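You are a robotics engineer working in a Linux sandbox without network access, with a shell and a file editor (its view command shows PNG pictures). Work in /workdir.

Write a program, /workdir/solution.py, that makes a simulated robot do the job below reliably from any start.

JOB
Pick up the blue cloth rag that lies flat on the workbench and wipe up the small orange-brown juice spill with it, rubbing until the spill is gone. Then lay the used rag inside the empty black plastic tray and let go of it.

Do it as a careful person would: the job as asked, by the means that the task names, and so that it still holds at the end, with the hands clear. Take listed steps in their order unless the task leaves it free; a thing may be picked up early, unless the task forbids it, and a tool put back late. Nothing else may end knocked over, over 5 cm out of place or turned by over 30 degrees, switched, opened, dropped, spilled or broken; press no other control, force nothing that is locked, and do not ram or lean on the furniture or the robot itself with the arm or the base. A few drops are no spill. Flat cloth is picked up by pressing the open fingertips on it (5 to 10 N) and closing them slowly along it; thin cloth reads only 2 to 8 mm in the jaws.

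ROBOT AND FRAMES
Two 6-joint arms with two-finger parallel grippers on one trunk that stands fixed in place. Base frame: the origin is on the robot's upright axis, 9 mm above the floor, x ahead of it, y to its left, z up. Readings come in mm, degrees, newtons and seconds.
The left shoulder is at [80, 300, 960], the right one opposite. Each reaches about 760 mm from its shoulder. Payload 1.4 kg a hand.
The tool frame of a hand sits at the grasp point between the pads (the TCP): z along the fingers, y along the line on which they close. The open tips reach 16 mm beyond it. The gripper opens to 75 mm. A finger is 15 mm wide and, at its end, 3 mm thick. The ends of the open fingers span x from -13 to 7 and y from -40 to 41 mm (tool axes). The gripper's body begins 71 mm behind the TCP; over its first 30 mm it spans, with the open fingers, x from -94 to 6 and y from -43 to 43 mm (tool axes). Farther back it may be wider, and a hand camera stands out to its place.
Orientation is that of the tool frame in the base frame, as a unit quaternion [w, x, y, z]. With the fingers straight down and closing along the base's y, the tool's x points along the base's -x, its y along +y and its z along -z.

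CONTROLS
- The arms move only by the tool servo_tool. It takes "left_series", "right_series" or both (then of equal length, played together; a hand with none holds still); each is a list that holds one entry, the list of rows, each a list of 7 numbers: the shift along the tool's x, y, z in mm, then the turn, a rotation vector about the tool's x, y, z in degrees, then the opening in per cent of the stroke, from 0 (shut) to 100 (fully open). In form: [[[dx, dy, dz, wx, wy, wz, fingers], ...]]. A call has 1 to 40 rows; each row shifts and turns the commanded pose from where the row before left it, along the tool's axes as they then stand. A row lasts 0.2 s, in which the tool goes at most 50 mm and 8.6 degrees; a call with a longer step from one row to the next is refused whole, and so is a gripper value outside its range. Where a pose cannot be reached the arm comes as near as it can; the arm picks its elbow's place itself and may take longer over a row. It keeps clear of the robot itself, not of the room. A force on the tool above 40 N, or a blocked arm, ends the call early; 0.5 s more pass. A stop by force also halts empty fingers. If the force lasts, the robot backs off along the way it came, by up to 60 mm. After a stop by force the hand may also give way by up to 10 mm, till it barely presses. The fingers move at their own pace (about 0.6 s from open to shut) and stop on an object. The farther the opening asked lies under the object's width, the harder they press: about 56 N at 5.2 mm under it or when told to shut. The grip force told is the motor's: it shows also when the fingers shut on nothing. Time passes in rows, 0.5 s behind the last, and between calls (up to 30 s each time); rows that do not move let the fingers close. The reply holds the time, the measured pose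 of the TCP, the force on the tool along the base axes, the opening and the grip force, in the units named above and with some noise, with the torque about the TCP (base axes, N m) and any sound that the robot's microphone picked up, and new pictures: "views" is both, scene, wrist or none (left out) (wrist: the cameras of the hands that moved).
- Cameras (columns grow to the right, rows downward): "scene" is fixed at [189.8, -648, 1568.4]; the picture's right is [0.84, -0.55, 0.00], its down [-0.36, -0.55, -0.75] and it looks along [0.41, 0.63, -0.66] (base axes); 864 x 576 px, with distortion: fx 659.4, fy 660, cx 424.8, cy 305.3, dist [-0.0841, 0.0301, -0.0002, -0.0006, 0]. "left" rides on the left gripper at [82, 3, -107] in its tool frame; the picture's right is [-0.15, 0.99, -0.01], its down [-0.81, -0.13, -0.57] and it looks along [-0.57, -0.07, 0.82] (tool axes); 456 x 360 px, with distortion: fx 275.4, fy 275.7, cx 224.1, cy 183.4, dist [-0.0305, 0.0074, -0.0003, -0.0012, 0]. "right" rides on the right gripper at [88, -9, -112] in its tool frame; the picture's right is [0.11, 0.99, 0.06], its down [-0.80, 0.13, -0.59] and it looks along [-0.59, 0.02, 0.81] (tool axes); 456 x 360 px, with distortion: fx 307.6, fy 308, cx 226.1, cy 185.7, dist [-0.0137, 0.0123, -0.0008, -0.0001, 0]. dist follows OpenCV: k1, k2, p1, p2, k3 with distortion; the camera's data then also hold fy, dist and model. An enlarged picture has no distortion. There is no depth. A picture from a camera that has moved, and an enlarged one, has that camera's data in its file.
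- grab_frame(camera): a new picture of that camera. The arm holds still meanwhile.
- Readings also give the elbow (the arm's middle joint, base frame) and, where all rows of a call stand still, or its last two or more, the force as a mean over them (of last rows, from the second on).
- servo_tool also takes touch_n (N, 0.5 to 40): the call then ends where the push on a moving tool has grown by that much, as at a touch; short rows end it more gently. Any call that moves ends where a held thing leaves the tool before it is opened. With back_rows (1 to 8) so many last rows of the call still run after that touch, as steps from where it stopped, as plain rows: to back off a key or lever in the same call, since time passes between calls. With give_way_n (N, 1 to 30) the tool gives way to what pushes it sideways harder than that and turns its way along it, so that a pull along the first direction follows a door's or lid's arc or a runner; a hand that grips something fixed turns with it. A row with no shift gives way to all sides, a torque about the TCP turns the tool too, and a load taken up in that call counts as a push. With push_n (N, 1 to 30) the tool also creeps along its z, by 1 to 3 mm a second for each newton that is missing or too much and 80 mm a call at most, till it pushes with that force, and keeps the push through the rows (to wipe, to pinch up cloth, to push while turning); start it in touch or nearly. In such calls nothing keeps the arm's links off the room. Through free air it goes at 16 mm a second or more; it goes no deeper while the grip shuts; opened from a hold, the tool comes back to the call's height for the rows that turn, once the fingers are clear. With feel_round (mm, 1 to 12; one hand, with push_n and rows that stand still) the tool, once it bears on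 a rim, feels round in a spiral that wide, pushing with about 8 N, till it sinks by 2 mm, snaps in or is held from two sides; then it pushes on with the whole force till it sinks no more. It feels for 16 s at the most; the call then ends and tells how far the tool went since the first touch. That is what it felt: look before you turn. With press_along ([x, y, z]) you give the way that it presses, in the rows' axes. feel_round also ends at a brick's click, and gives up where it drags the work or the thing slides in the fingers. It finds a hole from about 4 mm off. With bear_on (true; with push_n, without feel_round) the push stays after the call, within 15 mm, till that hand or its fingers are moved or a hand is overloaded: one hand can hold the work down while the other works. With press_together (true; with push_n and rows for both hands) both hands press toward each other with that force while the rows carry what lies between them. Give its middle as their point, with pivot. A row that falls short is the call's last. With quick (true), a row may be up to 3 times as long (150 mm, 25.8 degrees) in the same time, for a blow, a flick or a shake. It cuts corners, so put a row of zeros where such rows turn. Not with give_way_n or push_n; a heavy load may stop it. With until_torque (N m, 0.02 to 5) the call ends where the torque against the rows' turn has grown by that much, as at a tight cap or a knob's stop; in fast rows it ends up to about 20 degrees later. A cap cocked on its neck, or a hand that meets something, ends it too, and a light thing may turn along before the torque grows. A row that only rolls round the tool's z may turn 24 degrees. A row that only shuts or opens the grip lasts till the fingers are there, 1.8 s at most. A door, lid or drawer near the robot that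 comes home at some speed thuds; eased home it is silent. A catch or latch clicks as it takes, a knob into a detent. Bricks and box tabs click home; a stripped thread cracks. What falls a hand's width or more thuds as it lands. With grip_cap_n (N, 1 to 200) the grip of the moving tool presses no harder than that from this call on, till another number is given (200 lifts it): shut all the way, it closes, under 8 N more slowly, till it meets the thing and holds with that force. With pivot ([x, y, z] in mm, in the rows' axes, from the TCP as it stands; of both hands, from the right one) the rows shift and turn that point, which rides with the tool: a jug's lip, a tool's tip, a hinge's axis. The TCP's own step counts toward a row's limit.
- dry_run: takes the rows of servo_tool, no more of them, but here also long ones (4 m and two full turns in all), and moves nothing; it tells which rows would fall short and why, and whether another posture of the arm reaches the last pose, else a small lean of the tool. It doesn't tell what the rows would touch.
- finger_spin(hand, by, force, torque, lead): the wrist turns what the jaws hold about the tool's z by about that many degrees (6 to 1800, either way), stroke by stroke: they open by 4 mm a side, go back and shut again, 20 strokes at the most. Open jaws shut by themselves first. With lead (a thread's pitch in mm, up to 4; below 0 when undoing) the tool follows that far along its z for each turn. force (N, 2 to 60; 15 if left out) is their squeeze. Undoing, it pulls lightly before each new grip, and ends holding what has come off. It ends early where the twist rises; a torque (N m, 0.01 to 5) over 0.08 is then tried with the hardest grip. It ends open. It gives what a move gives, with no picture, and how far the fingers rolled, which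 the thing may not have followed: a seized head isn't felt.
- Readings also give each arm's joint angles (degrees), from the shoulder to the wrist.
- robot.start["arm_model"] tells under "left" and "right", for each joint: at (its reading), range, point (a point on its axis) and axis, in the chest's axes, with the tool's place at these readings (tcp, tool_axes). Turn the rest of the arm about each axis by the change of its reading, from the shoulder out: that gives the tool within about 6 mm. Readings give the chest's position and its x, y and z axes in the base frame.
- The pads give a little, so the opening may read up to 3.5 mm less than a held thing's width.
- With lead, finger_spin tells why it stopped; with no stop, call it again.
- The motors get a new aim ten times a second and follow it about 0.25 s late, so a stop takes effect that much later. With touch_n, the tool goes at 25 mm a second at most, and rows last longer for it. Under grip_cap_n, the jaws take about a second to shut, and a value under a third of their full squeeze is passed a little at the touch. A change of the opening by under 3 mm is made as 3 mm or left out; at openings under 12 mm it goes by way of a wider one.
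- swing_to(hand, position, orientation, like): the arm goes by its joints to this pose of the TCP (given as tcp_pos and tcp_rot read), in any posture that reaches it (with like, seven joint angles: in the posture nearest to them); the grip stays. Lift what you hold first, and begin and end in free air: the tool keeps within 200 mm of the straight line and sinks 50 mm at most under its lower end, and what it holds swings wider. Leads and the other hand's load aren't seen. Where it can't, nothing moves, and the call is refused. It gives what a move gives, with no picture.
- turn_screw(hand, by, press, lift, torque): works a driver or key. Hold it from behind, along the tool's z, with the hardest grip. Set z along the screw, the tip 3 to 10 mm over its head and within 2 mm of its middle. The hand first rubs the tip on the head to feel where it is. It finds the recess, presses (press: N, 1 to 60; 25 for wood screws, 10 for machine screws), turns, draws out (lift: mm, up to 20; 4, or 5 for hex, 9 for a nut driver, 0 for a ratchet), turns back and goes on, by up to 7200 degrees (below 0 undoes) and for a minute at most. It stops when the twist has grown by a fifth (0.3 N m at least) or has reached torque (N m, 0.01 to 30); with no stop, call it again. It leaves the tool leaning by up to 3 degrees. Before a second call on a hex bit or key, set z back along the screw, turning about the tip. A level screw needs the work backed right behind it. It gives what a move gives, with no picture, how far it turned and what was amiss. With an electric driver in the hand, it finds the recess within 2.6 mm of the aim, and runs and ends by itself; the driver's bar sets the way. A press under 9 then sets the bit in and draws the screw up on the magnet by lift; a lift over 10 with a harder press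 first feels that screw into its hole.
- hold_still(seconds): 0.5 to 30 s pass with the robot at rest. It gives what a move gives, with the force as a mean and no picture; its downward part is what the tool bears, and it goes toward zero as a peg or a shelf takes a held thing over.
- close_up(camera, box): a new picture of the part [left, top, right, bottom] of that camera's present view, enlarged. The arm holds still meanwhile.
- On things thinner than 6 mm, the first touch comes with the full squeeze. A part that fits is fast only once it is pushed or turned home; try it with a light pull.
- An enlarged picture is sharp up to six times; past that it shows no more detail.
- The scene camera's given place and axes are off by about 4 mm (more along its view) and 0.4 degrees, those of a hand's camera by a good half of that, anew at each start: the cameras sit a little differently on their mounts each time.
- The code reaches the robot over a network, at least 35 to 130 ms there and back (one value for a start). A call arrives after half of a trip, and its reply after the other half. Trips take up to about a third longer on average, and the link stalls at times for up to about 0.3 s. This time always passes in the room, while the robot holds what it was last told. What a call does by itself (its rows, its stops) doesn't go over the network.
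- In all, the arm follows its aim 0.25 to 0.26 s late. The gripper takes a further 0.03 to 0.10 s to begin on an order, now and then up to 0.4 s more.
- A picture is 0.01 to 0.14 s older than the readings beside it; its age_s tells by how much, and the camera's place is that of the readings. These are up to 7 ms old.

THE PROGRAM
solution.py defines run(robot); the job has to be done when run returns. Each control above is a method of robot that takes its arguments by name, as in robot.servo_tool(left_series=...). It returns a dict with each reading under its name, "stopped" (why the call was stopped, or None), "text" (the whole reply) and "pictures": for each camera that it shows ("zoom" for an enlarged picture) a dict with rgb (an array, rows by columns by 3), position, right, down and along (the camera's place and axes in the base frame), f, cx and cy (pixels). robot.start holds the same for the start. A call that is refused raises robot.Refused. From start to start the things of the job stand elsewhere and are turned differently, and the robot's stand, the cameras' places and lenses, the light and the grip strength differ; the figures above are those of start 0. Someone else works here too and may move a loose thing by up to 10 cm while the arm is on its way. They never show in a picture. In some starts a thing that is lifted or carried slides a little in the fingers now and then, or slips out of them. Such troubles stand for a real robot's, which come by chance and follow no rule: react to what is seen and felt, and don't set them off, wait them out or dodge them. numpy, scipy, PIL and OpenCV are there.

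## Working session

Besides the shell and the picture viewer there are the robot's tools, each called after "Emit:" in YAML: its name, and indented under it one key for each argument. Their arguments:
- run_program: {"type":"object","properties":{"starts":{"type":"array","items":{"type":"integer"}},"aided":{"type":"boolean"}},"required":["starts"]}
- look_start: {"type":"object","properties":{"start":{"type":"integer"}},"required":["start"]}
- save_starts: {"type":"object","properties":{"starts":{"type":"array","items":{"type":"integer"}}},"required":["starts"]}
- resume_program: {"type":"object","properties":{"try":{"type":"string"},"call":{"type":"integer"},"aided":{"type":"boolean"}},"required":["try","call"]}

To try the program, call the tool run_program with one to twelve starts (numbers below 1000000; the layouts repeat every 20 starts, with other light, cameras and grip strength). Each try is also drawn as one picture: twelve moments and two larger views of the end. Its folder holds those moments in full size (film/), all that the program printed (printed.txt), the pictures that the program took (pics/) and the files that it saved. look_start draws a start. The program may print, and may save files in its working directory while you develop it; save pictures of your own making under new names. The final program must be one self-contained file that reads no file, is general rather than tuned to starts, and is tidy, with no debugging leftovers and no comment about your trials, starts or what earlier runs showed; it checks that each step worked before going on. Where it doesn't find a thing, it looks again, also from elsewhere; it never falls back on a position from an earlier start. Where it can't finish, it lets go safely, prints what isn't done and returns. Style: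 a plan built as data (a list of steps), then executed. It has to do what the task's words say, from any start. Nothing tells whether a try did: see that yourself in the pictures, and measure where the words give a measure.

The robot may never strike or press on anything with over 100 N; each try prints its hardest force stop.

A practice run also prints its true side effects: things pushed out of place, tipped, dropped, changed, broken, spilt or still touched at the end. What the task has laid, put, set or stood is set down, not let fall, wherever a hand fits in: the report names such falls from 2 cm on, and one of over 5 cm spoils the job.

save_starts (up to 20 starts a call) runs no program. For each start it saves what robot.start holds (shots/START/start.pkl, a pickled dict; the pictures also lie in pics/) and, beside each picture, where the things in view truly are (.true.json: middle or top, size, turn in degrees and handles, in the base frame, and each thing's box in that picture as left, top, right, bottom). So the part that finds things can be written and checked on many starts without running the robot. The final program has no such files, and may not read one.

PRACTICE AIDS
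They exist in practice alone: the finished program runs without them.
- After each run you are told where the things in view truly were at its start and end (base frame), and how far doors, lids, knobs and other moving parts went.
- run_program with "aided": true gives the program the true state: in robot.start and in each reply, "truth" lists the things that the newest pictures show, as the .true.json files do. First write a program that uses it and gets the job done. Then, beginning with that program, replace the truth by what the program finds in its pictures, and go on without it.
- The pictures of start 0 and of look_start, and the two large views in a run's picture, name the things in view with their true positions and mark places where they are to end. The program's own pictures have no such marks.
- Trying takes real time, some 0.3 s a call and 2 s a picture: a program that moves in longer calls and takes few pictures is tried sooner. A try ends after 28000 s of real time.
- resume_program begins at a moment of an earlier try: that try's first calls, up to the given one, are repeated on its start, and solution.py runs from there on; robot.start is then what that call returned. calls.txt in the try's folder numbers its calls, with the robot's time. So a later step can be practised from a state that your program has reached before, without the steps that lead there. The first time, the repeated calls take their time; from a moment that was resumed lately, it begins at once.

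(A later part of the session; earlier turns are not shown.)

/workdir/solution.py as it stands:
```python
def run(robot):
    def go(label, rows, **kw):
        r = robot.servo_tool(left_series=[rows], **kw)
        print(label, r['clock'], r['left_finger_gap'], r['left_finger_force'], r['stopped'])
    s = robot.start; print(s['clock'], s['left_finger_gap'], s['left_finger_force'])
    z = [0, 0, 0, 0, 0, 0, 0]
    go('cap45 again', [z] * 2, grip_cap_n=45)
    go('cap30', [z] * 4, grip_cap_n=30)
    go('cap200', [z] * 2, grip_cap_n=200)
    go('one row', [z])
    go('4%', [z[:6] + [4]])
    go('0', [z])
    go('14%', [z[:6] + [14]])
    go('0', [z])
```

```bash
cd /workdir; cat dev/build.sh; cat dev/ed.py; wc -l dev/parts/*; cat dev/parts/c_job.py
```

```text
#!/bin/bash
# usage: build.sh [final|debug] [extra file]
cd /workdir
cat dev/parts/a_arm.py dev/parts/b_vision.py dev/parts/c_job.py > solution.py
if [ "$1" != final ]; then
  cat dev/parts/z_debug.py >> solution.py
  [ -n "$2" ] && cat "$2" >> solution.py
  cat >> solution.py <<'F'
_run = run
def run(robot):
    try:
        _run(_Spy(robot))
    finally:
        _finish()
F
fi
python3 -m py_compile solution.py
def sub(s, old, new):
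    assert s.count(old) == 1, (s.count(old), old)
    return s.replace(old, new)
def between(s, a, b, new):
    i = s.index(a); j = s.index(b, i) if b else len(s)
    return s[:i] + new + s[j:]
A,B,C='/workdir/dev/parts/a_arm.py','/workdir/dev/parts/b_vision.py','/workdir/dev/parts/c_job.py'
  240 dev/parts/a_arm.py
  285 dev/parts/b_vision.py
  468 dev/parts/c_job.py
   68 dev/parts/z_debug.py
 1061 total


# ---------------------------------------------------------------- choosing poses

USUAL_BENCH_HEIGHT = 880.0      # serves the first look only; the height is then found by touch
CLEAR_HEIGHT = 105.0            # empty fingers travel this far over the bench
HANG_HEIGHT = 140.0             # fingers that hold the rag travel this far over the bench
PINCH_SPRING, WIPE_SPRING = 40.0, 32.0      # command beyond contact; the arm gives about 0.2 N per mm
PRESSED_CLOTH = 6.0             # fingertips that bear on the rag are this far over the bench
PINCH_STRETCH = 630.0           # farther out, level fingers would put the hand's camera on the bench
WIPE_STRETCH, FULL_STRETCH = 712.0, 745.0
SIDE_ROLL = {"left": 80.0, "right": -80.0}  # turns the camera out from under a leaning hand
BUNDLE_HALF = np.array([70.0, 40.0])        # the gathered rag, along and across the jaws


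def sprung(hand, pose, depth):
    """The command that keeps the soft arm at a pose while it bears down by that depth."""
    return Pose(pose.tip - depth * (UP + 0.4 * outward(hand, pose.tip)), pose.lean - 0.13 * depth, pose.roll)


def spread(hand, pose):
    """The pose in which the open fingers come no lower than the shut ones did."""
    return pose._replace(tip=pose.tip + 30 * abs(tool_rotation(hand, pose).as_matrix()[2, 1]) * UP)


def clearance(hand, pose, gap, bench, tray):
    """How far the gripper's body and camera stay over the bench, and these and the jaws over the tray's rim."""
    body = [(x, side * (43 + gap / 2), -87) for x in (9, -40, -91) for side in (-1, 0, 1)]
    camera = [(x, y, z) for x in (70, 105) for y in (-26, 26) for z in (-106, -138)]
    jaws = [(x * share, side * (gap / 2 + 3 + 25 * share), -80 * share)
            for share in (0, 0.25, 0.5, 0.75) for x in (9, -70) for side in (-1, -0.5, 0, 0.5, 1)]
    points = pose.tip + tool_rotation(hand, pose).apply(body + camera + jaws)
    heights = points[:, 2] - bench
    over_rim = np.abs(tray.outside(points)) < 18
    return min(heights[:-len(jaws)].min(), (heights[over_rim] - TRAY_HEIGHT).min(initial=np.inf))


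def share_hidden(eye, points, hand, pose, holding):
    """The share of the points that an arm in that pose would hide from the eye."""
    spheres = arm_spheres(hand, pose.tip, tool_rotation(hand, pose))
    if holding:
        spheres = np.vstack([spheres, [*(pose.tip - 45 * UP), 85]])
    return hidden(eye, points, spheres).mean()


def pose_round_base(hand, radius, swing, height, lean=0.0):
    """A pose that far from the arm's base, swung outward by that angle from straight ahead."""
    heading = np.radians(swing) * np.sign(ARM_BASE[hand][1])
    return reaching(hand, at(ARM_BASE[hand][:2] + radius * np.array([np.cos(heading), np.sin(heading)]), height), lean)


def rest_pose(hand, eye):
    """A pose off the bench in which the arm hides least of the work from the scene camera."""
    places = MAP[::12, ::12].reshape(-1, 2)
    places = places[(places[:, 0] > 460) & (np.linalg.norm(places, axis=1) < 880) & (np.abs(places[:, 1]) < 480)]
    points = np.column_stack([places, np.full(len(places), USUAL_BENCH_HEIGHT)])
    choices = [(300, 0), (220, 0), (220, -20), (220, -40), (300, 30), (220, 30), (300, 60), (220, 60), (300, 90)]
    poses = [pose_round_base(hand, *choice, USUAL_BENCH_HEIGHT + CLEAR_HEIGHT) for choice in choices]
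    costs = [share_hidden(eye, points, hand, pose, False) + 0.002 * rank for rank, pose in enumerate(poses)]
    return poses[int(np.argmin(costs))]


def pinch_pose(hand, rag, bench, edge, tray):
    """A pose with level fingertips on the rag, as near its middle as reach, edge and tray allow; or None."""
    middle = rag.places(bench).mean(0)
    places = rag._replace(mask=shrink(rag.mask, 12)).places(bench)[::9]
    off_middle = np.linalg.norm(places - middle, axis=1)
    leeway = 70 if tray.outside(middle) < 90 or edge.margin(middle) < 40 else 35
    usable = (stretch(hand, places) <= PINCH_STRETCH) & (off_middle < leeway)
    for place in places[usable][np.argsort(off_middle[usable])]:
        for roll in (0, 30, -30, 60, -60, 90, -90):
            pose = reaching(hand, at(place, bench + 0.7 * rag.thickness), 10, roll)
            fingertips = pose.tip + tool_rotation(hand, pose).apply([[0, 41, 0], [0, -41, 0]])
            level = np.ptp(fingertips[:, 2]) < rag.thickness
            if level and edge.margin(fingertips).min() > 12 and clearance(hand, pose, 75, bench, tray) > 3:
                return pose
    return None


def dragging_poses(hand, rag, goals, bench, tray):
    """Where shut fingers bear on the rag and where they drag it, to the first goal with a clear way; or None."""
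    places = rag._replace(mask=shrink(rag.mask, 8)).places(bench)[::25]
    places = places[(tray.outside(places) > 15) & (stretch(hand, places) < FULL_STRETCH)]
    off_middle = np.linalg.norm(places - rag.places(bench).mean(0), axis=1)
    for place in places[np.argsort(off_middle + 0.8 * stretch(hand, places))][:12]:
        start = reaching(hand, at(place, bench + 8), 30, SIDE_ROLL[hand])
        for goal in goals:
            end = at(goal + 20 * unit(goal - place), start.tip[2])
            way = [reaching(hand, tip, *start[1:]) for tip in np.linspace(start.tip, end, 8)]
            if min(clearance(hand, pose, 0, bench, tray) for pose in way) > 0:
                return way[0], way[-1]
    return None


def laying_pose(hand, bench, tray):
    """The pose in which the held rag comes to lie best inside the tray, with the hand low but clear of the rim."""
    out = outward(hand, tray.centre)
    best, best_cost = None, np.inf
    for roll in np.arange(-90.0, 91.0, 15.0):
        for short in (0, 10, 20, 30, 45, 60):
            place = at(tray.centre, bench) - short * out
            if np.isinf(least_lean(hand, place + (HANG_HEIGHT + 20) * UP - 10 * out, roll)):
                continue
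            for height in range(24, 75, 4):
                pose = Pose(place + height * UP, max(least_lean(hand, place + height * UP, roll), 10), roll)
                if np.isinf(pose.lean) or clearance(hand, pose, 12, bench, tray) < 10:
                    continue
                if clearance(hand, spread(hand, pose), 75, bench, tray) < 5:
                    continue
                along = unit(np.cross(tool_rotation(hand, pose).as_matrix()[:, 1], UP))[:2]
                sides = np.array([along, [-along[1], along[0]]]) * BUNDLE_HALF[:, None]
                overhang = tray.outside(place[:2] + CORNER_SIGNS @ sides).max()
                cost = overhang + 0.7 * height + 0.3 * short + 0.1 * abs(roll) + 0.2 * pose.lean
                if cost < best_cost:
                    best, best_cost = pose, cost
                break
    if best is None:
        raise Setback("the tray is out of reach")
    return best


# ---------------------------------------------------------------- the job

class Job:
    """What is known about the bench, and the moves of which the plan's steps are made."""

    def __init__(self, robot):
        self.robot = robot
        self.arms = {hand: Arm(robot, hand) for hand in OTHER}
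        self.scene_camera = robot.start["pictures"]["scene"]
        self.rests = {hand: rest_pose(hand, self.scene_camera["position"]) for hand in OTHER}
        self.felt_heights = []
        self.rag_coolness = self.edge = self.spill = self.stain = self.tray = self.free_top = None

    @property
    def bench(self):
        """The bench's height: the lowest that was felt, since bunched cloth only adds to it."""
        return min(self.felt_heights, default=USUAL_BENCH_HEIGHT)

    @property
    def holder(self):
        return next((arm for arm in self.arms.values() if arm.holding), None)

    # -- looking

    def view_of(self, picture):
        spheres = [arm_spheres(arm.hand, arm.tip, arm.rotation) for arm in self.arms.values()]
        return View(picture, self.bench, np.vstack(spheres), self.rag_coolness)

    def look(self, camera="scene"):
        return self.view_of(self.robot.grab_frame(camera=camera)["pictures"][camera])

    def look_closely(self, place):
        """An enlarged scene view of a place, or the whole view if the place is not well inside it."""
        corners = at(place, self.bench) + 110 * np.array([[1, 1, 0], [1, -1, 0], [-1, 1, 0], [-1, -1, 0]])
        pixels = np.clip(project(self.scene_camera, corners), 0, self.scene_camera["rgb"].shape[1::-1])
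        if np.ptp(pixels, axis=0).min() < 40:
            return self.look()
        box = [int(value) for value in (*pixels.min(0), *pixels.max(0))]
        return self.view_of(self.robot.close_up(camera="scene", box=box)["pictures"]["zoom"])

    def hand_views(self):
        """Views of the bench from the cameras of the empty hands, taken one by one."""
        for arm in self.arms.values():
            if not arm.holding:
                for swing in (0, -28):
                    arm.swing(pose_round_base(arm.hand, 470, swing, self.bench + 230, 25))
                    yield self.look(arm.hand)
                self.rest(arm)

    def search(self, name, finder):
        """Find a thing with the empty hands out of the way; failing that, through their cameras."""
        self.rest_empty_hands()
        found = finder(self.look()) or finder(self.look()) or next(filter(None, map(finder, self.hand_views())), None)
        self.rest_empty_hands()
        if found is None:
            raise Setback(f"the {name} is not to be seen")
        return found

    def track_tray(self, view):
        """Take over the tray's place if the view shows it whole or elsewhere; tell whether it is elsewhere."""
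        tray, evidence = find_tray(view, self.edge, self.tray), tray_evidence(view, self.edge)
        if tray is None:
            return False
        elsewhere = tray_fit(view, evidence, tray) > tray_fit(view, evidence, self.tray) + 2500
        if elsewhere or view.seen[view.outline(tray, 0, TRAY_HEIGHT, 10)].all():
            self.tray = tray
        return elsewhere

    def locate_rag(self):
        rag = self.search("rag", lambda view: find_rag(view, self.edge))
        self.track_tray(rag.view)
        return rag

    def open_places(self):
        """Places on the bench, and how much room there is round each of them."""
        top = self.free_top & (self.tray.outside(MAP) > 10)
        return MAP[::4, ::4][top[::4, ::4]], depth_inside(top)[::4, ::4][top[::4, ::4]]

    def pinching_places(self, hand):
        """Places on the bench, and how badly each would suit a pinch by that hand."""
        places, room = self.open_places()
        return places, 4 * np.maximum(70 - room, 0) + 3 * np.maximum(stretch(hand, places) - (PINCH_STRETCH - 20), 0)

    def roomier(self, place):
        """A place within a finger's width of this one that is farther from the other things on the bench."""
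        places, room = self.open_places()
        distance = np.linalg.norm(places - place, axis=1)
        merits = np.where(distance < 18, np.minimum(room, 140) - 0.2 * distance, -np.inf)
        return places[merits.argmax()] if distance.min() < 18 else place

    # -- moving

    def rise(self, arm, height):
        """Lift the hand to that height over the bench, drawing it in a little if it is far out."""
        if arm.aim.tip[2] < self.bench + height - 15:
            inward = np.clip(stretch(arm.hand, arm.tip) - 620, 0, 30) * outward(arm.hand, arm.tip)
            arm.travel(Pose(at(arm.tip - inward, self.bench + height), arm.aim.lean, arm.aim.roll), step=25)

    def rest(self, arm):
        if np.linalg.norm(arm.aim.tip - self.rests[arm.hand].tip) > 5:
            self.rise(arm, CLEAR_HEIGHT)
            if arm.opening < 100:
                arm.set_fingers(100)
            arm.swing(self.rests[arm.hand])

    def rest_empty_hands(self):
        for arm in self.arms.values():
            if not arm.holding:
                self.rest(arm)

    def bear_down(self, arm, pose, depth):
        """Lower the hand at a pose until it bears on the bench with the arm sprung by that depth."""
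        tip = pose.tip + 10 * UP
        while tip[2] > self.bench - 30:
            arm.follow(sprung(arm.hand, pose._replace(tip=tip), depth), step=10)
            lacking = depth - (arm.tip[2] - arm.aim.tip[2])
            if lacking < 5:
                return
            tip = tip - min(lacking, 20) * UP
        raise Setback("the fingers do not meet the bench")

    def lower_rag(self, arm, pose):
        """Lower the hanging rag while moving outward, so that it folds into a pad under the fingers."""
        above = at(pose.tip - 35 * outward(arm.hand, pose.tip), self.bench + HANG_HEIGHT)
        self.rise(arm, HANG_HEIGHT)
        arm.travel(pose._replace(tip=above), step=30)
        arm.follow(pose, step=14)

    def let_go(self, arm):
        """Open the fingers wide and draw them out of the rag, then shut them to feel that they are empty."""
        arm.set_fingers(40)
        arm.opening = 100.0
        arm.follow(spread(arm.hand, arm.aim))
        arm.set_fingers(100)
        if arm.gap < 60:
            raise Setback("the fingers do not open")
        back = arm.aim.tip - 30 * arm.aim_rotation.apply(UP) + 15 * UP
        arm.follow(arm.aim._replace(tip=back), arm.aim._replace(tip=at(back, self.bench + HANG_HEIGHT)), step=18)
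        arm.set_fingers(0)
        if arm.holding:
            raise Setback("the rag clings to the fingers")
        arm.opening = 100.0

    # -- handling the rag

    def pinch(self, arm, rag, pose):
        """Press the open fingertips on the rag, close them along it and lift it."""
        arm.opening = 100.0
        arm.swing(pose._replace(tip=at(pose.tip, self.bench + CLEAR_HEIGHT - 15)))
        arm.follow(pose._replace(tip=pose.tip + 30 * UP), step=20)
        view = self.look()
        if has_moved(rag, view, self.edge):
            raise Setback("the rag has been moved")
        if self.track_tray(view) and clearance(arm.hand, pose, 75, self.bench, self.tray) < 0:
            raise Setback("the tray has been moved into the hand's way")
        self.bear_down(arm, pose, PINCH_SPRING)
        if has_moved(rag, self.look(), self.edge):
            raise Setback("the rag has been moved")
        arm.felt_bench = arm.tip[2] - PRESSED_CLOTH
        self.felt_heights.append(arm.felt_bench)
        arm.gather()
        if not arm.holding:
            raise Setback("the fingers shut on nothing")
        self.rise(arm, HANG_HEIGHT)

    def set_down(self, arm, taker):
        """Lay the rag on a free part of the bench where that hand can pinch it."""
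        self.track_tray(self.look())
        places, costs = self.pinching_places(taker)
        reach = stretch(arm.hand, places)
        costs += 2 * np.maximum(reach - (WIPE_STRETCH - 30), 0) + 0.2 * reach + 0.3 * stretch(taker, places)
        place = at(places[costs.argmin()], arm.felt_bench + 16)
        self.lower_rag(arm, reaching(arm.hand, place + 8 * outward(arm.hand, place), 30, SIDE_ROLL[arm.hand]))
        self.let_go(arm)

    def drag(self, rag):
        """Slide a rag that lies where it cannot be pinched to a better place, under the shut fingers."""
        middle = rag.places(self.bench).mean(0)
        arm = self.arms[nearer_hand(middle)]
        places, costs = self.pinching_places(arm.hand)
        goals = places[np.argsort(costs + 0.5 * np.linalg.norm(places - middle, axis=1))[:60:6]]
        poses = dragging_poses(arm.hand, rag, goals, self.bench, self.tray)
        if poses is None:
            raise Setback("the rag lies where no hand can take it")
        start, end = poses
        arm.opening = 4.0
        arm.swing(start._replace(tip=at(start.tip, self.bench + CLEAR_HEIGHT)))
        arm.follow(start._replace(tip=start.tip + 30 * UP), step=20)
        self.bear_down(arm, start, WIPE_SPRING)
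        arm.follow(sprung(arm.hand, end._replace(tip=at(end.tip, arm.aim.tip[2] + WIPE_SPRING)), WIPE_SPRING), step=10)

    def take_rag(self, hands):
        """Get the rag firmly into one of these hands: off the bench, or from a hand by way of the bench."""
        moves = 0
        while not any(self.arms[hand].holding_firmly for hand in hands):
            moves += 1
            if moves > 4:
                raise Setback("the fingers get no firm hold of the rag")
            if self.holder:
                self.set_down(self.holder, self.holder.hand if self.holder.hand in hands else hands[0])
            rag = self.locate_rag()
            middle = rag.places(self.bench).mean(0)
            for taker in sorted(OTHER, key=lambda hand: (hand not in hands, stretch(hand, middle))):
                pose = pinch_pose(taker, rag, self.bench, self.edge, self.tray)
                if pose:
                    self.pinch(self.arms[taker], rag, pose)
                    break
            else:
                self.drag(rag)

    # -- wiping

    def rub(self, arm, places):
        """Set the rag down in front of the places and rub it to and fro across them, lane by lane."""
        middle = at(self.roomier(places.mean(0)), arm.felt_bench + 10)
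        out = outward(arm.hand, middle)
        aside = np.cross(UP, out)
        length, width = (max(np.ptp(places @ axis[:2]), 40) for axis in (out, aside))
        near, far = -length / 2 - 20, min(length / 2 + 15, WIPE_STRETCH - stretch(arm.hand, middle))
        lanes = np.linspace(12 - width / 2, width / 2 - 12, int(width / 22) + 2)
        lean, roll = reaching(arm.hand, middle + min(far, 10) * out, 30, SIDE_ROLL[arm.hand])[1:]

        landing = Pose(middle + near * out, lean, roll)
        self.lower_rag(arm, landing)
        self.bear_down(arm, landing, WIPE_SPRING)
        middle[2] = arm.aim.tip[2] + WIPE_SPRING
        for lane in (*lanes, *lanes[::-1]):
            ends = (reaching(arm.hand, middle + way * out + lane * aside, lean, roll) for way in (far, near))
            arm.follow(*(sprung(arm.hand, end, WIPE_SPRING) for end in ends), step=20)
        self.rise(arm, HANG_HEIGHT)

    def uncover_spill(self, arm):
        """Carry the rag over a free part of the bench from where the arm leaves the spill in sight."""
        spill = self.spill.places(self.bench)
        middle = spill.mean(0)
        points = np.array([at(middle + 1.5 * (place - middle), self.bench) for place in spill[::12]])
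        places, room = self.open_places()
        best, best_cost = arm.aim, np.inf
        for place in places[(room > 45) & (stretch(arm.hand, places) < WIPE_STRETCH)][::3]:
            pose = reaching(arm.hand, at(place, self.bench + HANG_HEIGHT), 35, arm.aim.roll)
            covered = share_hidden(self.scene_camera["position"], points, arm.hand, pose, True)
            cost = 2000 * covered + abs(np.linalg.norm(place - middle) - 170)
            if cost < best_cost:
                best, best_cost = pose, cost
        arm.travel(best, step=30)

    def inspect_spill(self):
        """Look at where the spill was and note what is left of it."""
        places = self.spill.places(self.bench)

        def showing(view):
            return view if view.seen[hull_mask(places)].mean() > 0.9 else None

        view = showing(self.look_closely(places.mean(0))) or self.search("wiped place", showing)
        self.stain = find_remains(view, self.spill)

    # -- the steps of the plan

    def survey(self):
        rag = self.search("rag", find_rag)
        self.rag_coolness = rag.view.rag_coolness
        middle = rag.places(self.bench).mean(0)
        self.edge = find_edge(rag.view, middle) or self.search("bench's edge", lambda view: find_edge(view, middle))
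        self.spill = find_spill(rag.view, self.edge) or self.search("spill", lambda view: find_spill(view, self.edge))
        self.tray = find_tray(rag.view, self.edge) or self.search("tray", lambda view: find_tray(view, self.edge))
        self.stain = self.spill
        self.free_top = find_free_top(rag, self.spill, self.tray, self.edge)

    def pick_up_rag(self):
        if self.stain:
            middle = self.stain.places(self.bench).mean(0)
            self.take_rag([hand for hand in OTHER if stretch(hand, middle) < WIPE_STRETCH] or [nearer_hand(middle)])

    def wipe_up_spill(self):
        for _ in range(3):
            if self.stain:
                arm = self.holder
                self.rub(arm, self.stain.places(self.bench))
                self.uncover_spill(arm)
                self.inspect_spill()
        if self.stain:
            raise Setback("some of the spill is still there")

    def pass_rag_to_tray_side(self):
        self.take_rag([nearer_hand(self.tray.centre)])

    def lay_rag_in_tray(self):
        arm = self.holder
        self.rise(arm, HANG_HEIGHT)
        for _ in range(3):
            pose = laying_pose(arm.hand, arm.felt_bench, self.tray)
            above = at(pose.tip - 10 * outward(arm.hand, pose.tip), arm.felt_bench + HANG_HEIGHT + 20)
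            arm.travel(pose._replace(tip=above), step=30)
            if not self.track_tray(self.look()):
                break
        else:
            raise Setback("the tray does not stay in its place")
        arm.follow(pose, step=14)
        self.let_go(arm)

    def check_result(self):
        rag = self.locate_rag()
        if not lies_inside(rag, self.tray):
            raise Setback("the rag is not inside the tray")
        self.inspect_spill()
        if self.stain:
            raise Setback("some of the spill is still there")

    def stop_safely(self):
        """Put a held rag down and take the hands away, as far as that can be done."""
        try:
            if self.holder:
                self.set_down(self.holder, self.holder.hand)
            self.rest_empty_hands()
        except (Setback, self.robot.Refused) as trouble:
            print(f"Could not clear the hands: {trouble}")


# After a setback the plan goes back by some steps, till the step has used up its tries.
Step = namedtuple("Step", "goal action back tries")

PLAN = [
    Step("find the rag, the spill and the tray", Job.survey, back=0, tries=2),
    Step("pick up the rag", Job.pick_up_rag, back=0, tries=6),
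    Step("wipe up the spill", Job.wipe_up_spill, back=1, tries=5),
    Step("get the rag into the hand on the tray's side", Job.pass_rag_to_tray_side, back=0, tries=6),
    Step("lay the rag in the tray and let go", Job.lay_rag_in_tray, back=1, tries=5),
    Step("end with the spill gone, the rag in the tray and the hands clear", Job.check_result, back=4, tries=4),
]


def run(robot):
    job, index, setbacks = Job(robot), 0, Counter()
    while index < len(PLAN):
        step = PLAN[index]
        try:
            step.action(job)
            index += 1
        except (Setback, robot.Refused) as trouble:
            print(f"Setback while trying to {step.goal}: {trouble}")
            setbacks[step] += 1
            if setbacks[step] == step.tries:
                job.stop_safely()
                print("Not done: " + "; ".join(left.goal for left in PLAN[index:]))
                return
            index -= step.back
    print("Done: the spill is wiped up and the rag lies in the tray.")
```

```bash
cd /workdir; cat dev/parts/a_arm.py; cat dev/parts/b_vision.py
```

```text
"""Wipe a juice spill off the workbench with the blue rag, then lay the rag in the black tray.

Lengths are in mm and angles in degrees, in the base frame. A hand's pose is given by the place
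of its fingertips, its lean (outward from straight down) and its roll about the fingers.
"""
import re
from collections import Counter, namedtuple

import cv2
import numpy as np
from scipy import ndimage, optimize
from scipy.spatial.transform import Rotation

UP = np.array([0.0, 0.0, 1.0])
OTHER = {"left": "right", "right": "left"}

# The robot's build.
ARM_BASE = {"left": np.array([60.0, 300.0, 960.0]), "right": np.array([60.0, -300.0, 960.0])}
SHOULDER_OFFSET, UPPER_ARM, FOREARM, WRIST_LINK = 20.0, 264.0, 252.3, 74.0
LONGEST_SPAN = 505.0                        # shoulder to wrist, with the elbow still bent
SHARPEST_WRIST = 96.0                       # bend between forearm and hand
HAND_TO_TIP = np.array([41.0, 0.0, 182.4])  # tool axes
TCP_TO_TIP = np.array([-3.0, 0.0, 16.0])    # tool axes
ROW_TURN, CALL_ROWS = 8.0, 40
EMPTY_GAP = 0.4                             # jaws that read less hold no cloth
FOLD_GAP = 1.8                              # jaws that read less hold a single layer at most
FIRM_GRIP, NO_GRIP_CAP = 30, 200            # N

Pose = namedtuple("Pose", "tip lean roll")


class Setback(Exception):
    """A step did not work out; the plan may try it again."""


def unit(vector):
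    return vector / max(np.linalg.norm(vector), 1e-9)


def at(place, height):
    return np.array([place[0], place[1], height], float)


def outward(hand, place):
    """The level direction from an arm's base to a place."""
    return unit(at(place, 0) - at(ARM_BASE[hand], 0))


def stretch(hand, places):
    """The level distance from an arm's base to places."""
    return np.linalg.norm(places[..., :2] - ARM_BASE[hand][:2], axis=-1)


def nearer_hand(place):
    return min(OTHER, key=lambda hand: stretch(hand, place))


# ---------------------------------------------------------------- arm geometry

def tool_rotation(hand, pose):
    """The tool's orientation when the hand leans in the plane of its arm."""
    dx, dy = (pose.tip - ARM_BASE[hand])[:2]
    aside = HAND_TO_TIP[0] * np.sin(np.radians(pose.roll))
    heading = np.degrees(np.arctan2(dy, dx) - np.arcsin(aside / np.hypot(dx, dy)))
    return Rotation.from_euler("ZYZ", [heading, 180 - pose.lean, pose.roll], degrees=True)


def least_lean(hand, tip, roll):
    """The smallest lean at which the fingertips reach a place; infinite if none does."""
    leans = np.arange(0.0, 90.0, 0.5)
    sin, cos = np.sin(np.radians(leans)), np.cos(np.radians(leans))
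    dx, dy, dz = tip - ARM_BASE[hand]
    inward, aside = HAND_TO_TIP[0] * np.cos(np.radians(roll)), HAND_TO_TIP[0] * np.sin(np.radians(roll))
    length = HAND_TO_TIP[2] + WRIST_LINK
    out = np.sqrt(dx * dx + dy * dy - aside * aside) - SHOULDER_OFFSET - length * sin + inward * cos
    up = dz + length * cos + inward * sin
    span = np.hypot(out, up)
    forearm = np.degrees(np.arctan2(up, out) - np.arccos(np.minimum(span / (UPPER_ARM + FOREARM), 1)))
    reaches = (span <= LONGEST_SPAN) & (90 - leans + forearm <= SHARPEST_WRIST)
    return leans[reaches][0] if reaches.any() else np.inf


def reaching(hand, tip, lean=0.0, roll=0.0):
    """The pose at that place, leaning further only if the reach calls for it."""
    least = least_lean(hand, tip, roll)
    if np.isinf(least):
        raise Setback(f"the {hand} hand cannot reach {np.round(tip)}")
    return Pose(tip, max(lean, least), roll)


def arm_spheres(hand, tip, rotation):
    """Spheres (x, y, z, radius) that cover an arm, for telling what it hides."""
    palm = tip - rotation.apply(HAND_TO_TIP)
    wrist = palm - rotation.apply([0, 0, WRIST_LINK])
    shoulder = ARM_BASE[hand] + SHOULDER_OFFSET * outward(hand, palm)
    along = unit(wrist - shoulder)
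    bend = np.arccos(min(np.linalg.norm(wrist - shoulder) / (UPPER_ARM + FOREARM), 1))
    elbow = shoulder + UPPER_ARM * (np.cos(bend) * along + np.sin(bend) * unit(UP - along[2] * along))
    motor = palm + 75 * np.cross(rotation.apply(UP), np.cross(UP, outward(hand, palm)))

    def on_tool(*offset):
        return tip + rotation.apply(offset)

    links = [(shoulder, elbow, 55, 68), (elbow, wrist, 68, 52), (wrist, on_tool(-41, 0, -120), 52, 42),
             (palm, motor, 45, 52), (on_tool(-41, 0, -135), on_tool(88, 0, -126), 16, 24)]
    for side in (-1, 1):
        links += [(on_tool(-65, 45 * side, -95), on_tool(-15, 45 * side, -95), 36, 36),
                  (on_tool(-25, 35 * side, -70), on_tool(0, 25 * side, -5), 40, 22)]
    return np.vstack([np.linspace([*a, ra], [*b, rb], 9) for a, b, ra, rb in links])


def hidden(eye, points, spheres):
    """Which of the points lie behind one of the spheres, seen from the eye."""
    rays = (points - eye).astype(np.float32)
    rays /= np.linalg.norm(rays, axis=-1, keepdims=True)
    covered = np.zeros(points.shape[:-1], bool)
    for *centre, radius in spheres:
        offset = centre - eye
        distance = np.linalg.norm(offset)
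        if distance > 1.5 * radius:
            covered |= rays @ (offset / distance).astype(np.float32) > np.sqrt(1 - (radius / distance) ** 2)
    return covered


class Arm:
    """Moves one arm and keeps track of its commanded pose, which the soft joints trail."""

    def __init__(self, robot, hand):
        self.robot, self.hand, self.reading = robot, hand, robot.start
        self.opening = 100.0 if self.gap > 25 else 0.0
        self.felt_bench = None      # the bench's height as this arm last felt it through the rag
        self.adopt_reading()

    @property
    def rotation(self):
        return Rotation.from_quat(np.roll(self.reading[self.hand + "_tcp_rot"], -1))

    @property
    def tip(self):
        return self.reading[self.hand + "_tcp_pos"] + self.rotation.apply(TCP_TO_TIP)

    @property
    def gap(self):
        return self.reading[self.hand + "_finger_gap"]

    @property
    def grip(self):
        return self.reading[self.hand + "_finger_force"]

    @property
    def holding(self):
        return self.opening == 0 and self.gap > EMPTY_GAP and self.grip > 2

    @property
    def holding_firmly(self):
        return self.holding and self.gap > FOLD_GAP

    def adopt_reading(self):
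        """Take the measured pose as the commanded one."""
        axes = self.rotation.as_matrix()
        out = outward(self.hand, self.tip - axes @ HAND_TO_TIP)
        aside = np.cross(UP, out)
        lean = np.degrees(np.arctan2(axes[:, 2] @ out, -axes[2, 2]))
        roll = np.degrees(np.arctan2(axes[:, 0] @ aside, axes[:, 1] @ aside))
        self.aim, self.aim_rotation = Pose(self.tip, lean, roll), self.rotation

    def play(self, rows, **options):
        """Run rows; tell whether they all ran. Losing hold of the rag on the way is a setback."""
        rows = np.array(rows, float).tolist()
        while rows:
            part = rows[:CALL_ROWS]
            hold = (self.holding, self.holding_firmly)
            self.reading = self.robot.servo_tool(**{self.hand + "_series": [part]}, **options)
            fell_short = re.search(r"out of reach.*?row (\d+)", self.reading["text"])
            rows = rows[int(fell_short.group(1)) if fell_short else CALL_ROWS:]
            self.opening = part[-1][6]
            if self.reading["stopped"]:
                self.adopt_reading()
            if self.opening == 0 and (self.holding, self.holding_firmly) < hold:
                raise Setback("the rag has slipped in the fingers")
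            if self.reading["stopped"]:
                return False
        return True

    def rows_along(self, goals, step):
        """Rows that lead from the commanded pose through the goals, and the pose where they end."""
        rows, pose, rotation = [], self.aim, self.aim_rotation
        for goal in goals:
            start, goal = pose, reaching(self.hand, *goal)
            turn = np.degrees((rotation.inv() * tool_rotation(self.hand, goal)).magnitude())
            count = int(max(np.linalg.norm(goal.tip - start.tip) / step, turn / (ROW_TURN - 1))) + 1
            for share in np.arange(1, count + 1) / count:
                tcp = pose.tip - rotation.apply(TCP_TO_TIP)
                pose = reaching(self.hand, *(a + share * (b - a) for a, b in zip(start, goal)))
                target = tool_rotation(self.hand, pose)
                shift = pose.tip - target.apply(TCP_TO_TIP) - tcp
                twist = (rotation.inv() * target).as_rotvec(degrees=True)
                parts = int(np.linalg.norm(twist) / ROW_TURN) + 1
                for _ in range(parts):
                    rows.append([*rotation.inv().apply(shift / parts), *(twist / parts), self.opening])
                    rotation = rotation * Rotation.from_rotvec(twist / parts, degrees=True)
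        return rows, pose, rotation

    def follow(self, *goals, step=30.0):
        """Lead the commanded pose through the goals, whatever the hand bears on."""
        rows, self.aim, self.aim_rotation = self.rows_along(goals, step)
        if not self.play(rows):
            raise Setback(f"the {self.hand} arm was stopped on its way")

    def travel(self, *goals, step=35.0):
        """Go through the goals to a pose in free air and make sure that the hand got there."""
        for _ in range(3):
            self.follow(*goals, step=step)
            if np.linalg.norm(self.tip - self.aim.tip) < 18:
                return
            self.adopt_reading()
            goals = goals[-1:]
        raise Setback(f"the {self.hand} hand does not get to its place")

    def swing(self, goal):
        """Travel to a pose on a curve round the arm's base."""
        base = ARM_BASE[self.hand]
        ends = [(stretch(self.hand, pose.tip), np.arctan2(*(pose.tip - base)[1::-1]), pose.tip[2], pose.lean, pose.roll)
                for pose in (self.aim, reaching(self.hand, *goal))]
        stations = np.linspace(*ends, int(abs(ends[1][1] - ends[0][1]) / 0.5) + 2)[1:]
        self.travel(*(Pose(at(base[:2] + radius * np.array([np.cos(heading), np.sin(heading)]), height), lean, roll)
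                      for radius, heading, height, lean, roll in stations))

    def set_fingers(self, opening):
        self.play([[0, 0, 0, 0, 0, 0, opening]], grip_cap_n=NO_GRIP_CAP)

    def gather(self):
        """Shut the fingers slowly, and squeeze anew if the cloth has given way under the first squeeze.
        The hand creeps by a hair meanwhile, so that the fingers run on without a halt at each row."""
        openings = np.linspace(self.opening, 0, 14)[1:]
        rows = [[0, 0, 0.1 * (-1) ** index, 0, 0, 0, opening] for index, opening in enumerate(openings)]
        self.play(rows, grip_cap_n=NO_GRIP_CAP)
        if self.grip < FIRM_GRIP:
            for cap in (FIRM_GRIP, NO_GRIP_CAP):
                self.play(np.zeros((4, 7)), grip_cap_n=cap)


# ---------------------------------------------------------------- seeing

CELL = 2.0
MAP = np.stack(np.meshgrid(np.arange(380, 940, CELL), np.arange(-600, 600, CELL), indexing="ij"), -1)
TRAY_HALF, TRAY_HEIGHT = np.array([100.0, 75.0]), 35.0
FLAT_RAG_AREA = 27000.0
LEAST_RAG_COOLNESS = 0.6
CORNER_SIGNS = np.array([[1, 1], [1, -1], [-1, -1], [-1, 1]])


class Patch(namedtuple("Patch", "view mask thickness")):
    def places(self, bench):
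        """Where the patch lies if the bench is that high."""
        return self.view.lies(MAP[self.mask], bench + self.thickness - self.view.height)


class Edge(namedtuple("Edge", "normal offset")):
    def margin(self, places):
        """How far places lie in from the bench's near edge."""
        return places[..., :2] @ self.normal - self.offset

    def strip(self, places):
        """The part of the map that is surely bench if these places are: in from the edge and between them."""
        along = np.array([-self.normal[1], self.normal[0]])
        return (self.margin(MAP) > 0) & (MAP @ along > min(places @ along)) & (MAP @ along < max(places @ along))


class Tray(namedtuple("Tray", "centre yaw")):
    @property
    def axes(self):
        cos, sin = np.cos(np.radians(self.yaw)), np.sin(np.radians(self.yaw))
        return np.array([[cos, sin], [-sin, cos]])

    def corners(self, margin=0.0):
        return self.centre + (CORNER_SIGNS * (TRAY_HALF + margin)) @ self.axes

    def outside(self, places):
        """How far places lie outside the rim; below zero inside it."""
        beyond = np.abs((places[..., :2] - self.centre) @ self.axes.T) - TRAY_HALF
        return np.linalg.norm(np.maximum(beyond, 0), axis=-1) + np.minimum(beyond.max(-1), 0)


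def project(picture, points):
    """The pixels at which a camera shows points; far outside the picture for those it cannot show."""
    offset = points - picture["position"]
    depth = np.maximum(offset @ picture["along"], 1.0)
    x, y = (np.clip(offset @ picture[axis] / depth, -1.5, 1.5) for axis in ("right", "down"))
    k1, k2, p1, p2, k3 = picture.get("dist", np.zeros(5))
    r2 = x * x + y * y
    gain = 1 + r2 * (k1 + r2 * (k2 + r2 * k3))
    column = picture["f"] * (x * gain + 2 * p1 * x * y + p2 * (r2 + 2 * x * x))
    row = picture.get("fy", picture["f"]) * (y * gain + p1 * (r2 + 2 * y * y) + 2 * p2 * x * y)
    pixels = np.stack([column + picture["cx"], row + picture["cy"]], -1)
    return np.where((r2 < 1.5 ** 2)[..., None], pixels, -1e4)


def disc(radius):
    size = 2 * int(round(radius / CELL)) + 1
    return cv2.getStructuringElement(cv2.MORPH_ELLIPSE, (size, size))


def grow(mask, radius):
    return cv2.dilate(mask.astype(np.uint8), disc(radius)) > 0


def shrink(mask, radius):
    return cv2.erode(mask.astype(np.uint8), disc(radius)) > 0


def area(mask):
    return np.count_nonzero(mask) * CELL ** 2


def depth_inside(mask):
    return ndimage.distance_transform_edt(mask) * CELL


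def blobs(mask, least_area):
    """The connected parts of a mask, largest first."""
    labels, _ = ndimage.label(mask)
    sizes = np.bincount(labels.ravel())[1:] * CELL ** 2
    return [labels == index + 1 for index in np.argsort(-sizes) if sizes[index] >= least_area]


def hull_mask(places):
    cells = (places - MAP[0, 0])[:, ::-1] / CELL
    mask = np.zeros(MAP.shape[:2], np.uint8)
    cv2.fillConvexPoly(mask, cv2.convexHull(np.round(cells * 16).astype(np.int32)), 1, shift=4)
    return mask > 0


def local_mean(values, mask, width):
    """A smooth mean of the values under the mask, tending to zero far from it."""
    weight = mask.astype(np.float32)[..., None]
    total = cv2.GaussianBlur(values * weight, (0, 0), width / CELL)
    return total / (cv2.GaussianBlur(weight, (0, 0), width / CELL)[..., None] + 1e-3)


class View:
    """A picture laid out as a map of the bench top, its colours as logarithms relative to the wood."""

    def __init__(self, picture, height, spheres, rag_coolness=None):
        self.eye, self.height = np.array(picture["position"], float), height
        points = np.dstack([MAP, np.full(MAP.shape[:2], height)])
        pixels = project(picture, points).astype(np.float32)
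        size = np.array(picture["rgb"].shape[1::-1])
        framed = ((pixels > 1) & (pixels < size - 2)).all(-1)
        self.seen = framed & ~hidden(self.eye, points[::2, ::2], spheres).repeat(2, 0).repeat(2, 1)

        pixels_per_cell = picture["f"] * CELL / (1.4 * abs(self.eye[2] - height))
        rgb = cv2.GaussianBlur(picture["rgb"].astype(np.float32), (0, 0), np.clip(pixels_per_cell / 2, 0.8, 4))
        colour = np.log(cv2.remap(rgb, pixels[..., 0], pixels[..., 1], cv2.INTER_LINEAR) + 4)
        self.tone = colour - self.wood_colour(colour[self.seen])
        red, green, blue = np.moveaxis(self.tone, -1, 0)
        self.light, self.coolness, self.redness = green, blue - red, red - green

        self.rag_coolness = rag_coolness or self.bluest()
        blueness = self.coolness / self.rag_coolness        # 0 for wood, about 0.6 for grey, 1 for the rag
        self.blue = self.seen & (blueness > 0.78) & (self.light > -1.0)
        self.black = self.seen & ~self.blue & (self.light < np.interp(blueness, [0.05, 0.35], [-1.2, 0.0]))
        self.wood = self.seen & (np.abs(self.coolness) < 0.2) & (np.abs(self.light) < 0.5)
        self.plain = self.wood & (np.abs(self.coolness) < 0.12) & (np.abs(self.redness) < 0.07) & (self.light > -0.33)

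    @staticmethod
    def wood_colour(samples):
        """The typical colour of the brightest and warmest part of the map."""
        if len(samples) == 0:
            return np.zeros(3, np.float32)
        woodiness = samples[:, 0] - samples[:, 2] + 0.4 * samples[:, 1]
        return np.median(samples[woodiness >= np.percentile(woodiness, 60)], axis=0)

    def bluest(self):
        """The coolness of the bluest patch that is broad and bright, but no less than blue cloth has."""
        coolness = np.where(self.seen & (self.light > -0.6), self.coolness, 0).astype(np.float32)
        throughout = cv2.erode(cv2.medianBlur(coolness, 5), disc(30))
        return max(np.median(coolness[grow(throughout == throughout.max(), 30)]), LEAST_RAG_COOLNESS)

    def appears(self, places, lift):
        """Where places that are this far over the bench show on the map."""
        drop = self.eye[2] - self.height
        return self.eye[:2] + (places - self.eye[:2]) * drop / (drop - lift)

    def lies(self, places, lift):
        """Where things that show at these places truly are if they are this far over the bench."""
        drop = self.eye[2] - self.height
        return self.eye[:2] + (places - self.eye[:2]) * (drop - lift) / drop

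    def outline(self, tray, low, high, margin=0.0):
        """What the tray covers on the map between two heights."""
        return hull_mask(np.vstack([self.appears(tray.corners(margin), lift) for lift in (low, high)]))


def find_rag(view, edge=None):
    """The largest broad blue patch on the bench; narrow blue things such as tape do not count."""
    blue = shrink(grow(grow(shrink(view.blue, 2), 2), 6), 6)
    for core in blobs(grow(shrink(blue, 16), 16), 2000):
        if edge is None or edge.margin(MAP[core]).max() > 0:
            mask = ndimage.binary_fill_holes(blobs(blue & grow(core, 30), 0)[0])
            return Patch(view, mask, np.clip(30 * (1 - area(mask) / FLAT_RAG_AREA), 2, 20))
    return None


def lies_inside(rag, tray):
    """Whether the rag shows within the tray's rim, but for a corner that may stand up."""
    return area(rag.mask & ~rag.view.outline(tray, TRAY_HEIGHT, TRAY_HEIGHT)) < 0.05 * area(rag.mask)


def has_moved(rag, view, edge):
    """Whether a new view shows wood where the rag lay, or cloth beside that place."""
    bared = shrink(rag.mask, 10) & view.wood
    covered = shrink(view.blue, 4) & grow(rag.mask, 120) & ~grow(rag.mask, 8) & rag.view.wood & (edge.margin(MAP) > 0)
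    return area(bared | covered) > 1500


def staining(view, plain):
    """How much darker than the plain wood around it each place is, and how much more orange."""
    red, green, blue = np.moveaxis(view.tone - local_mean(view.tone, plain, 30), -1, 0)
    return -(green + blue) / 2, red - (green + blue) / 2


def find_spill(view, edge):
    """A compact patch in reach, darker and more orange than the bare wood that surrounds it."""
    darker, _ = staining(view, view.wood)
    darker, orange = staining(view, view.wood & (darker < 0.1))
    stained = view.seen & (edge.margin(MAP) > 0) & (darker > 0.14) & (orange > 0.05) & (darker + orange > 0.24)
    for mask in blobs(grow(shrink(ndimage.binary_fill_holes(stained), 8), 8), 700):
        centre, ring = MAP[mask].mean(0), grow(mask, 20) & ~grow(mask, 8) & view.seen
        compact = 0.8 * area(hull_mask(MAP[mask])) < area(mask) < min(9 * depth_inside(mask).max() ** 2, 9000)
        bare = view.wood & (darker < 0.6 * np.median(darker[mask]))
        redness = np.median(view.redness[mask])
        in_reach = stretch(nearer_hand(centre), centre) < 780
        if compact and in_reach and 0.03 < redness < 0.5 and area(ring & bare) > 0.8 * area(ring):
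            return Patch(view, mask, 0.0)
    return None


def find_remains(view, spill):
    """What is left of the spill. The faint trace of damp wood does not count."""
    before = spill.view
    darker, orange = staining(before, before.wood & ~grow(spill.mask, 8))
    full_darker, full_orange = np.median(darker[spill.mask]), np.median(orange[spill.mask])
    region = grow(hull_mask(spill.places(view.height)), 20)
    darker, _ = staining(view, view.wood)
    darker, orange = staining(view, view.wood & (darker < 0.1))
    stained = region & view.seen & (darker > 0.45 * full_darker) & (orange > 0.3 * full_orange)
    spots = blobs(grow(shrink(stained, 2), 2), 36)
    return Patch(view, np.any(spots, axis=0), 0.0) if spots else None


def tray_evidence(view, edge):
    """For each place, 1 where it looks like the tray, -1 where not, and 0 where there is no telling."""
    telling = view.seen & ~grow(shrink(view.blue, 4), 12)
    on_bench = edge.margin(MAP) > 0
    return np.where(view.black & (on_bench | (view.light < -0.55)), on_bench, -1.0) * telling


def tray_fit(view, evidence, tray):
    """The area that speaks for a tray at that place: black within its outline and none around it."""
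    inside = view.outline(tray, 0, TRAY_HEIGHT, -2)
    around = view.outline(tray, 0, TRAY_HEIGHT, 14) & ~inside
    return (evidence[inside].sum() - np.maximum(evidence[around], 0).sum()) * CELL ** 2


def stands_on_bench(view, edge, evidence, tray, least_wood):
    """Whether a fitted tray is black nearly throughout and has the bench's own wood nearly all round it."""
    inside, near, far = (view.outline(tray, 0, TRAY_HEIGHT, margin) & (evidence != 0) for margin in (-2, 10, 26))
    ring = far & ~near & (edge.margin(MAP) > 0)
    return (tray_fit(view, evidence, tray) > 0.65 * area(inside) and area(inside & (view.light < -1.0)) > 600
            and area(ring & view.plain) > max(0.6 * area(ring), least_wood))


def find_tray(view, edge, known=None):
    """The black box shape that fits the picture best. Near a known tray, a part of it will do."""
    evidence = tray_evidence(view, edge)
    likely = cv2.blur(evidence, (60, 60)) - 0.7 * cv2.blur(np.maximum(evidence, 0), (160, 160))
    centre, radius, least_fit = (known.centre, 140, 6000) if known else (MAP[0, 0], np.inf, 18000)
    likely[np.linalg.norm(MAP - centre, axis=-1) > radius] = -np.inf
    spread = np.vstack([np.zeros(3), np.diag([25.0, 25.0, 20.0])])

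    def misfit(values):
        return -tray_fit(view, evidence, Tray(values[:2], values[2]))

    fits = []
    for _ in range(3 if known else 4):
        seed = MAP[np.unravel_index(likely.argmax(), likely.shape)]
        likely[np.linalg.norm(MAP - seed, axis=-1) < min(radius / 2, 180)] = -np.inf
        for yaw in range(0, 180, 30):
            options = {"initial_simplex": [*seed, yaw] + spread, "xatol": 0.7, "fatol": 40}
            fit = optimize.minimize(misfit, [*seed, yaw], method="Nelder-Mead", options=options)
            if -fit.fun > least_fit and np.linalg.norm(fit.x[:2] - centre) < radius:
                fits.append(fit)
    trays = (Tray(fit.x[:2], fit.x[2]) for fit in sorted(fits, key=lambda fit: fit.fun))
    return next((tray for tray in trays if stands_on_bench(view, edge, evidence, tray, 0.3 * least_fit)), None)


def find_edge(view, on_bench):
    """The bench's near edge: the straight line, on the robot's side of a place on the bench,
    along which the bright wood ends most clearly."""
    woodiness = view.light - view.coolness
    bright = view.wood & (woodiness > -0.3)
    step = np.clip(np.roll(woodiness, -3, 0) - np.roll(woodiness, 3, 0), -0.25, 0.25)
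    merit = step * (np.roll(bright, -3, 0) & np.roll(view.seen, 3, 0))
    merit -= 0.002 * np.cumsum(bright & (woodiness > -0.12), 0)
    merit[:4] = 0
    columns = np.flatnonzero(np.abs(MAP[0, :, 1]) < 400)[::3]
    best, best_score = None, 0.03
    for angle in np.radians(np.arange(-25, 25.1, 0.5)):
        normal = np.array([np.cos(angle), np.sin(angle)])
        offsets = np.arange(MAP[0, 0, 0], on_bench @ normal - 20, CELL)
        rows = ((offsets[:, None] - MAP[0, columns, 1] * normal[1]) / normal[0] - MAP[0, 0, 0]) / CELL
        scores = merit[np.clip(rows, 0, len(MAP) - 1).round().astype(int), columns].mean(1)
        if scores.size and scores.max() > best_score:
            best, best_score = Edge(normal, offsets[scores.argmax()]), scores.max()
    return best


def find_free_top(rag, spill, tray, edge):
    """The part of the bench that is bare but for the things of the job. Specks do not count."""
    bare = rag.view.plain | spill.view.plain | grow(rag.mask | spill.mask, 8)
    bare |= rag.view.outline(tray, 0, TRAY_HEIGHT, 30)
    taken = np.any(blobs(grow(shrink(~bare, 4), 4), 200), axis=0)
    things = np.vstack([rag.places(rag.view.height), spill.places(rag.view.height), tray.corners()])
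    return edge.strip(things) & ~taken
```

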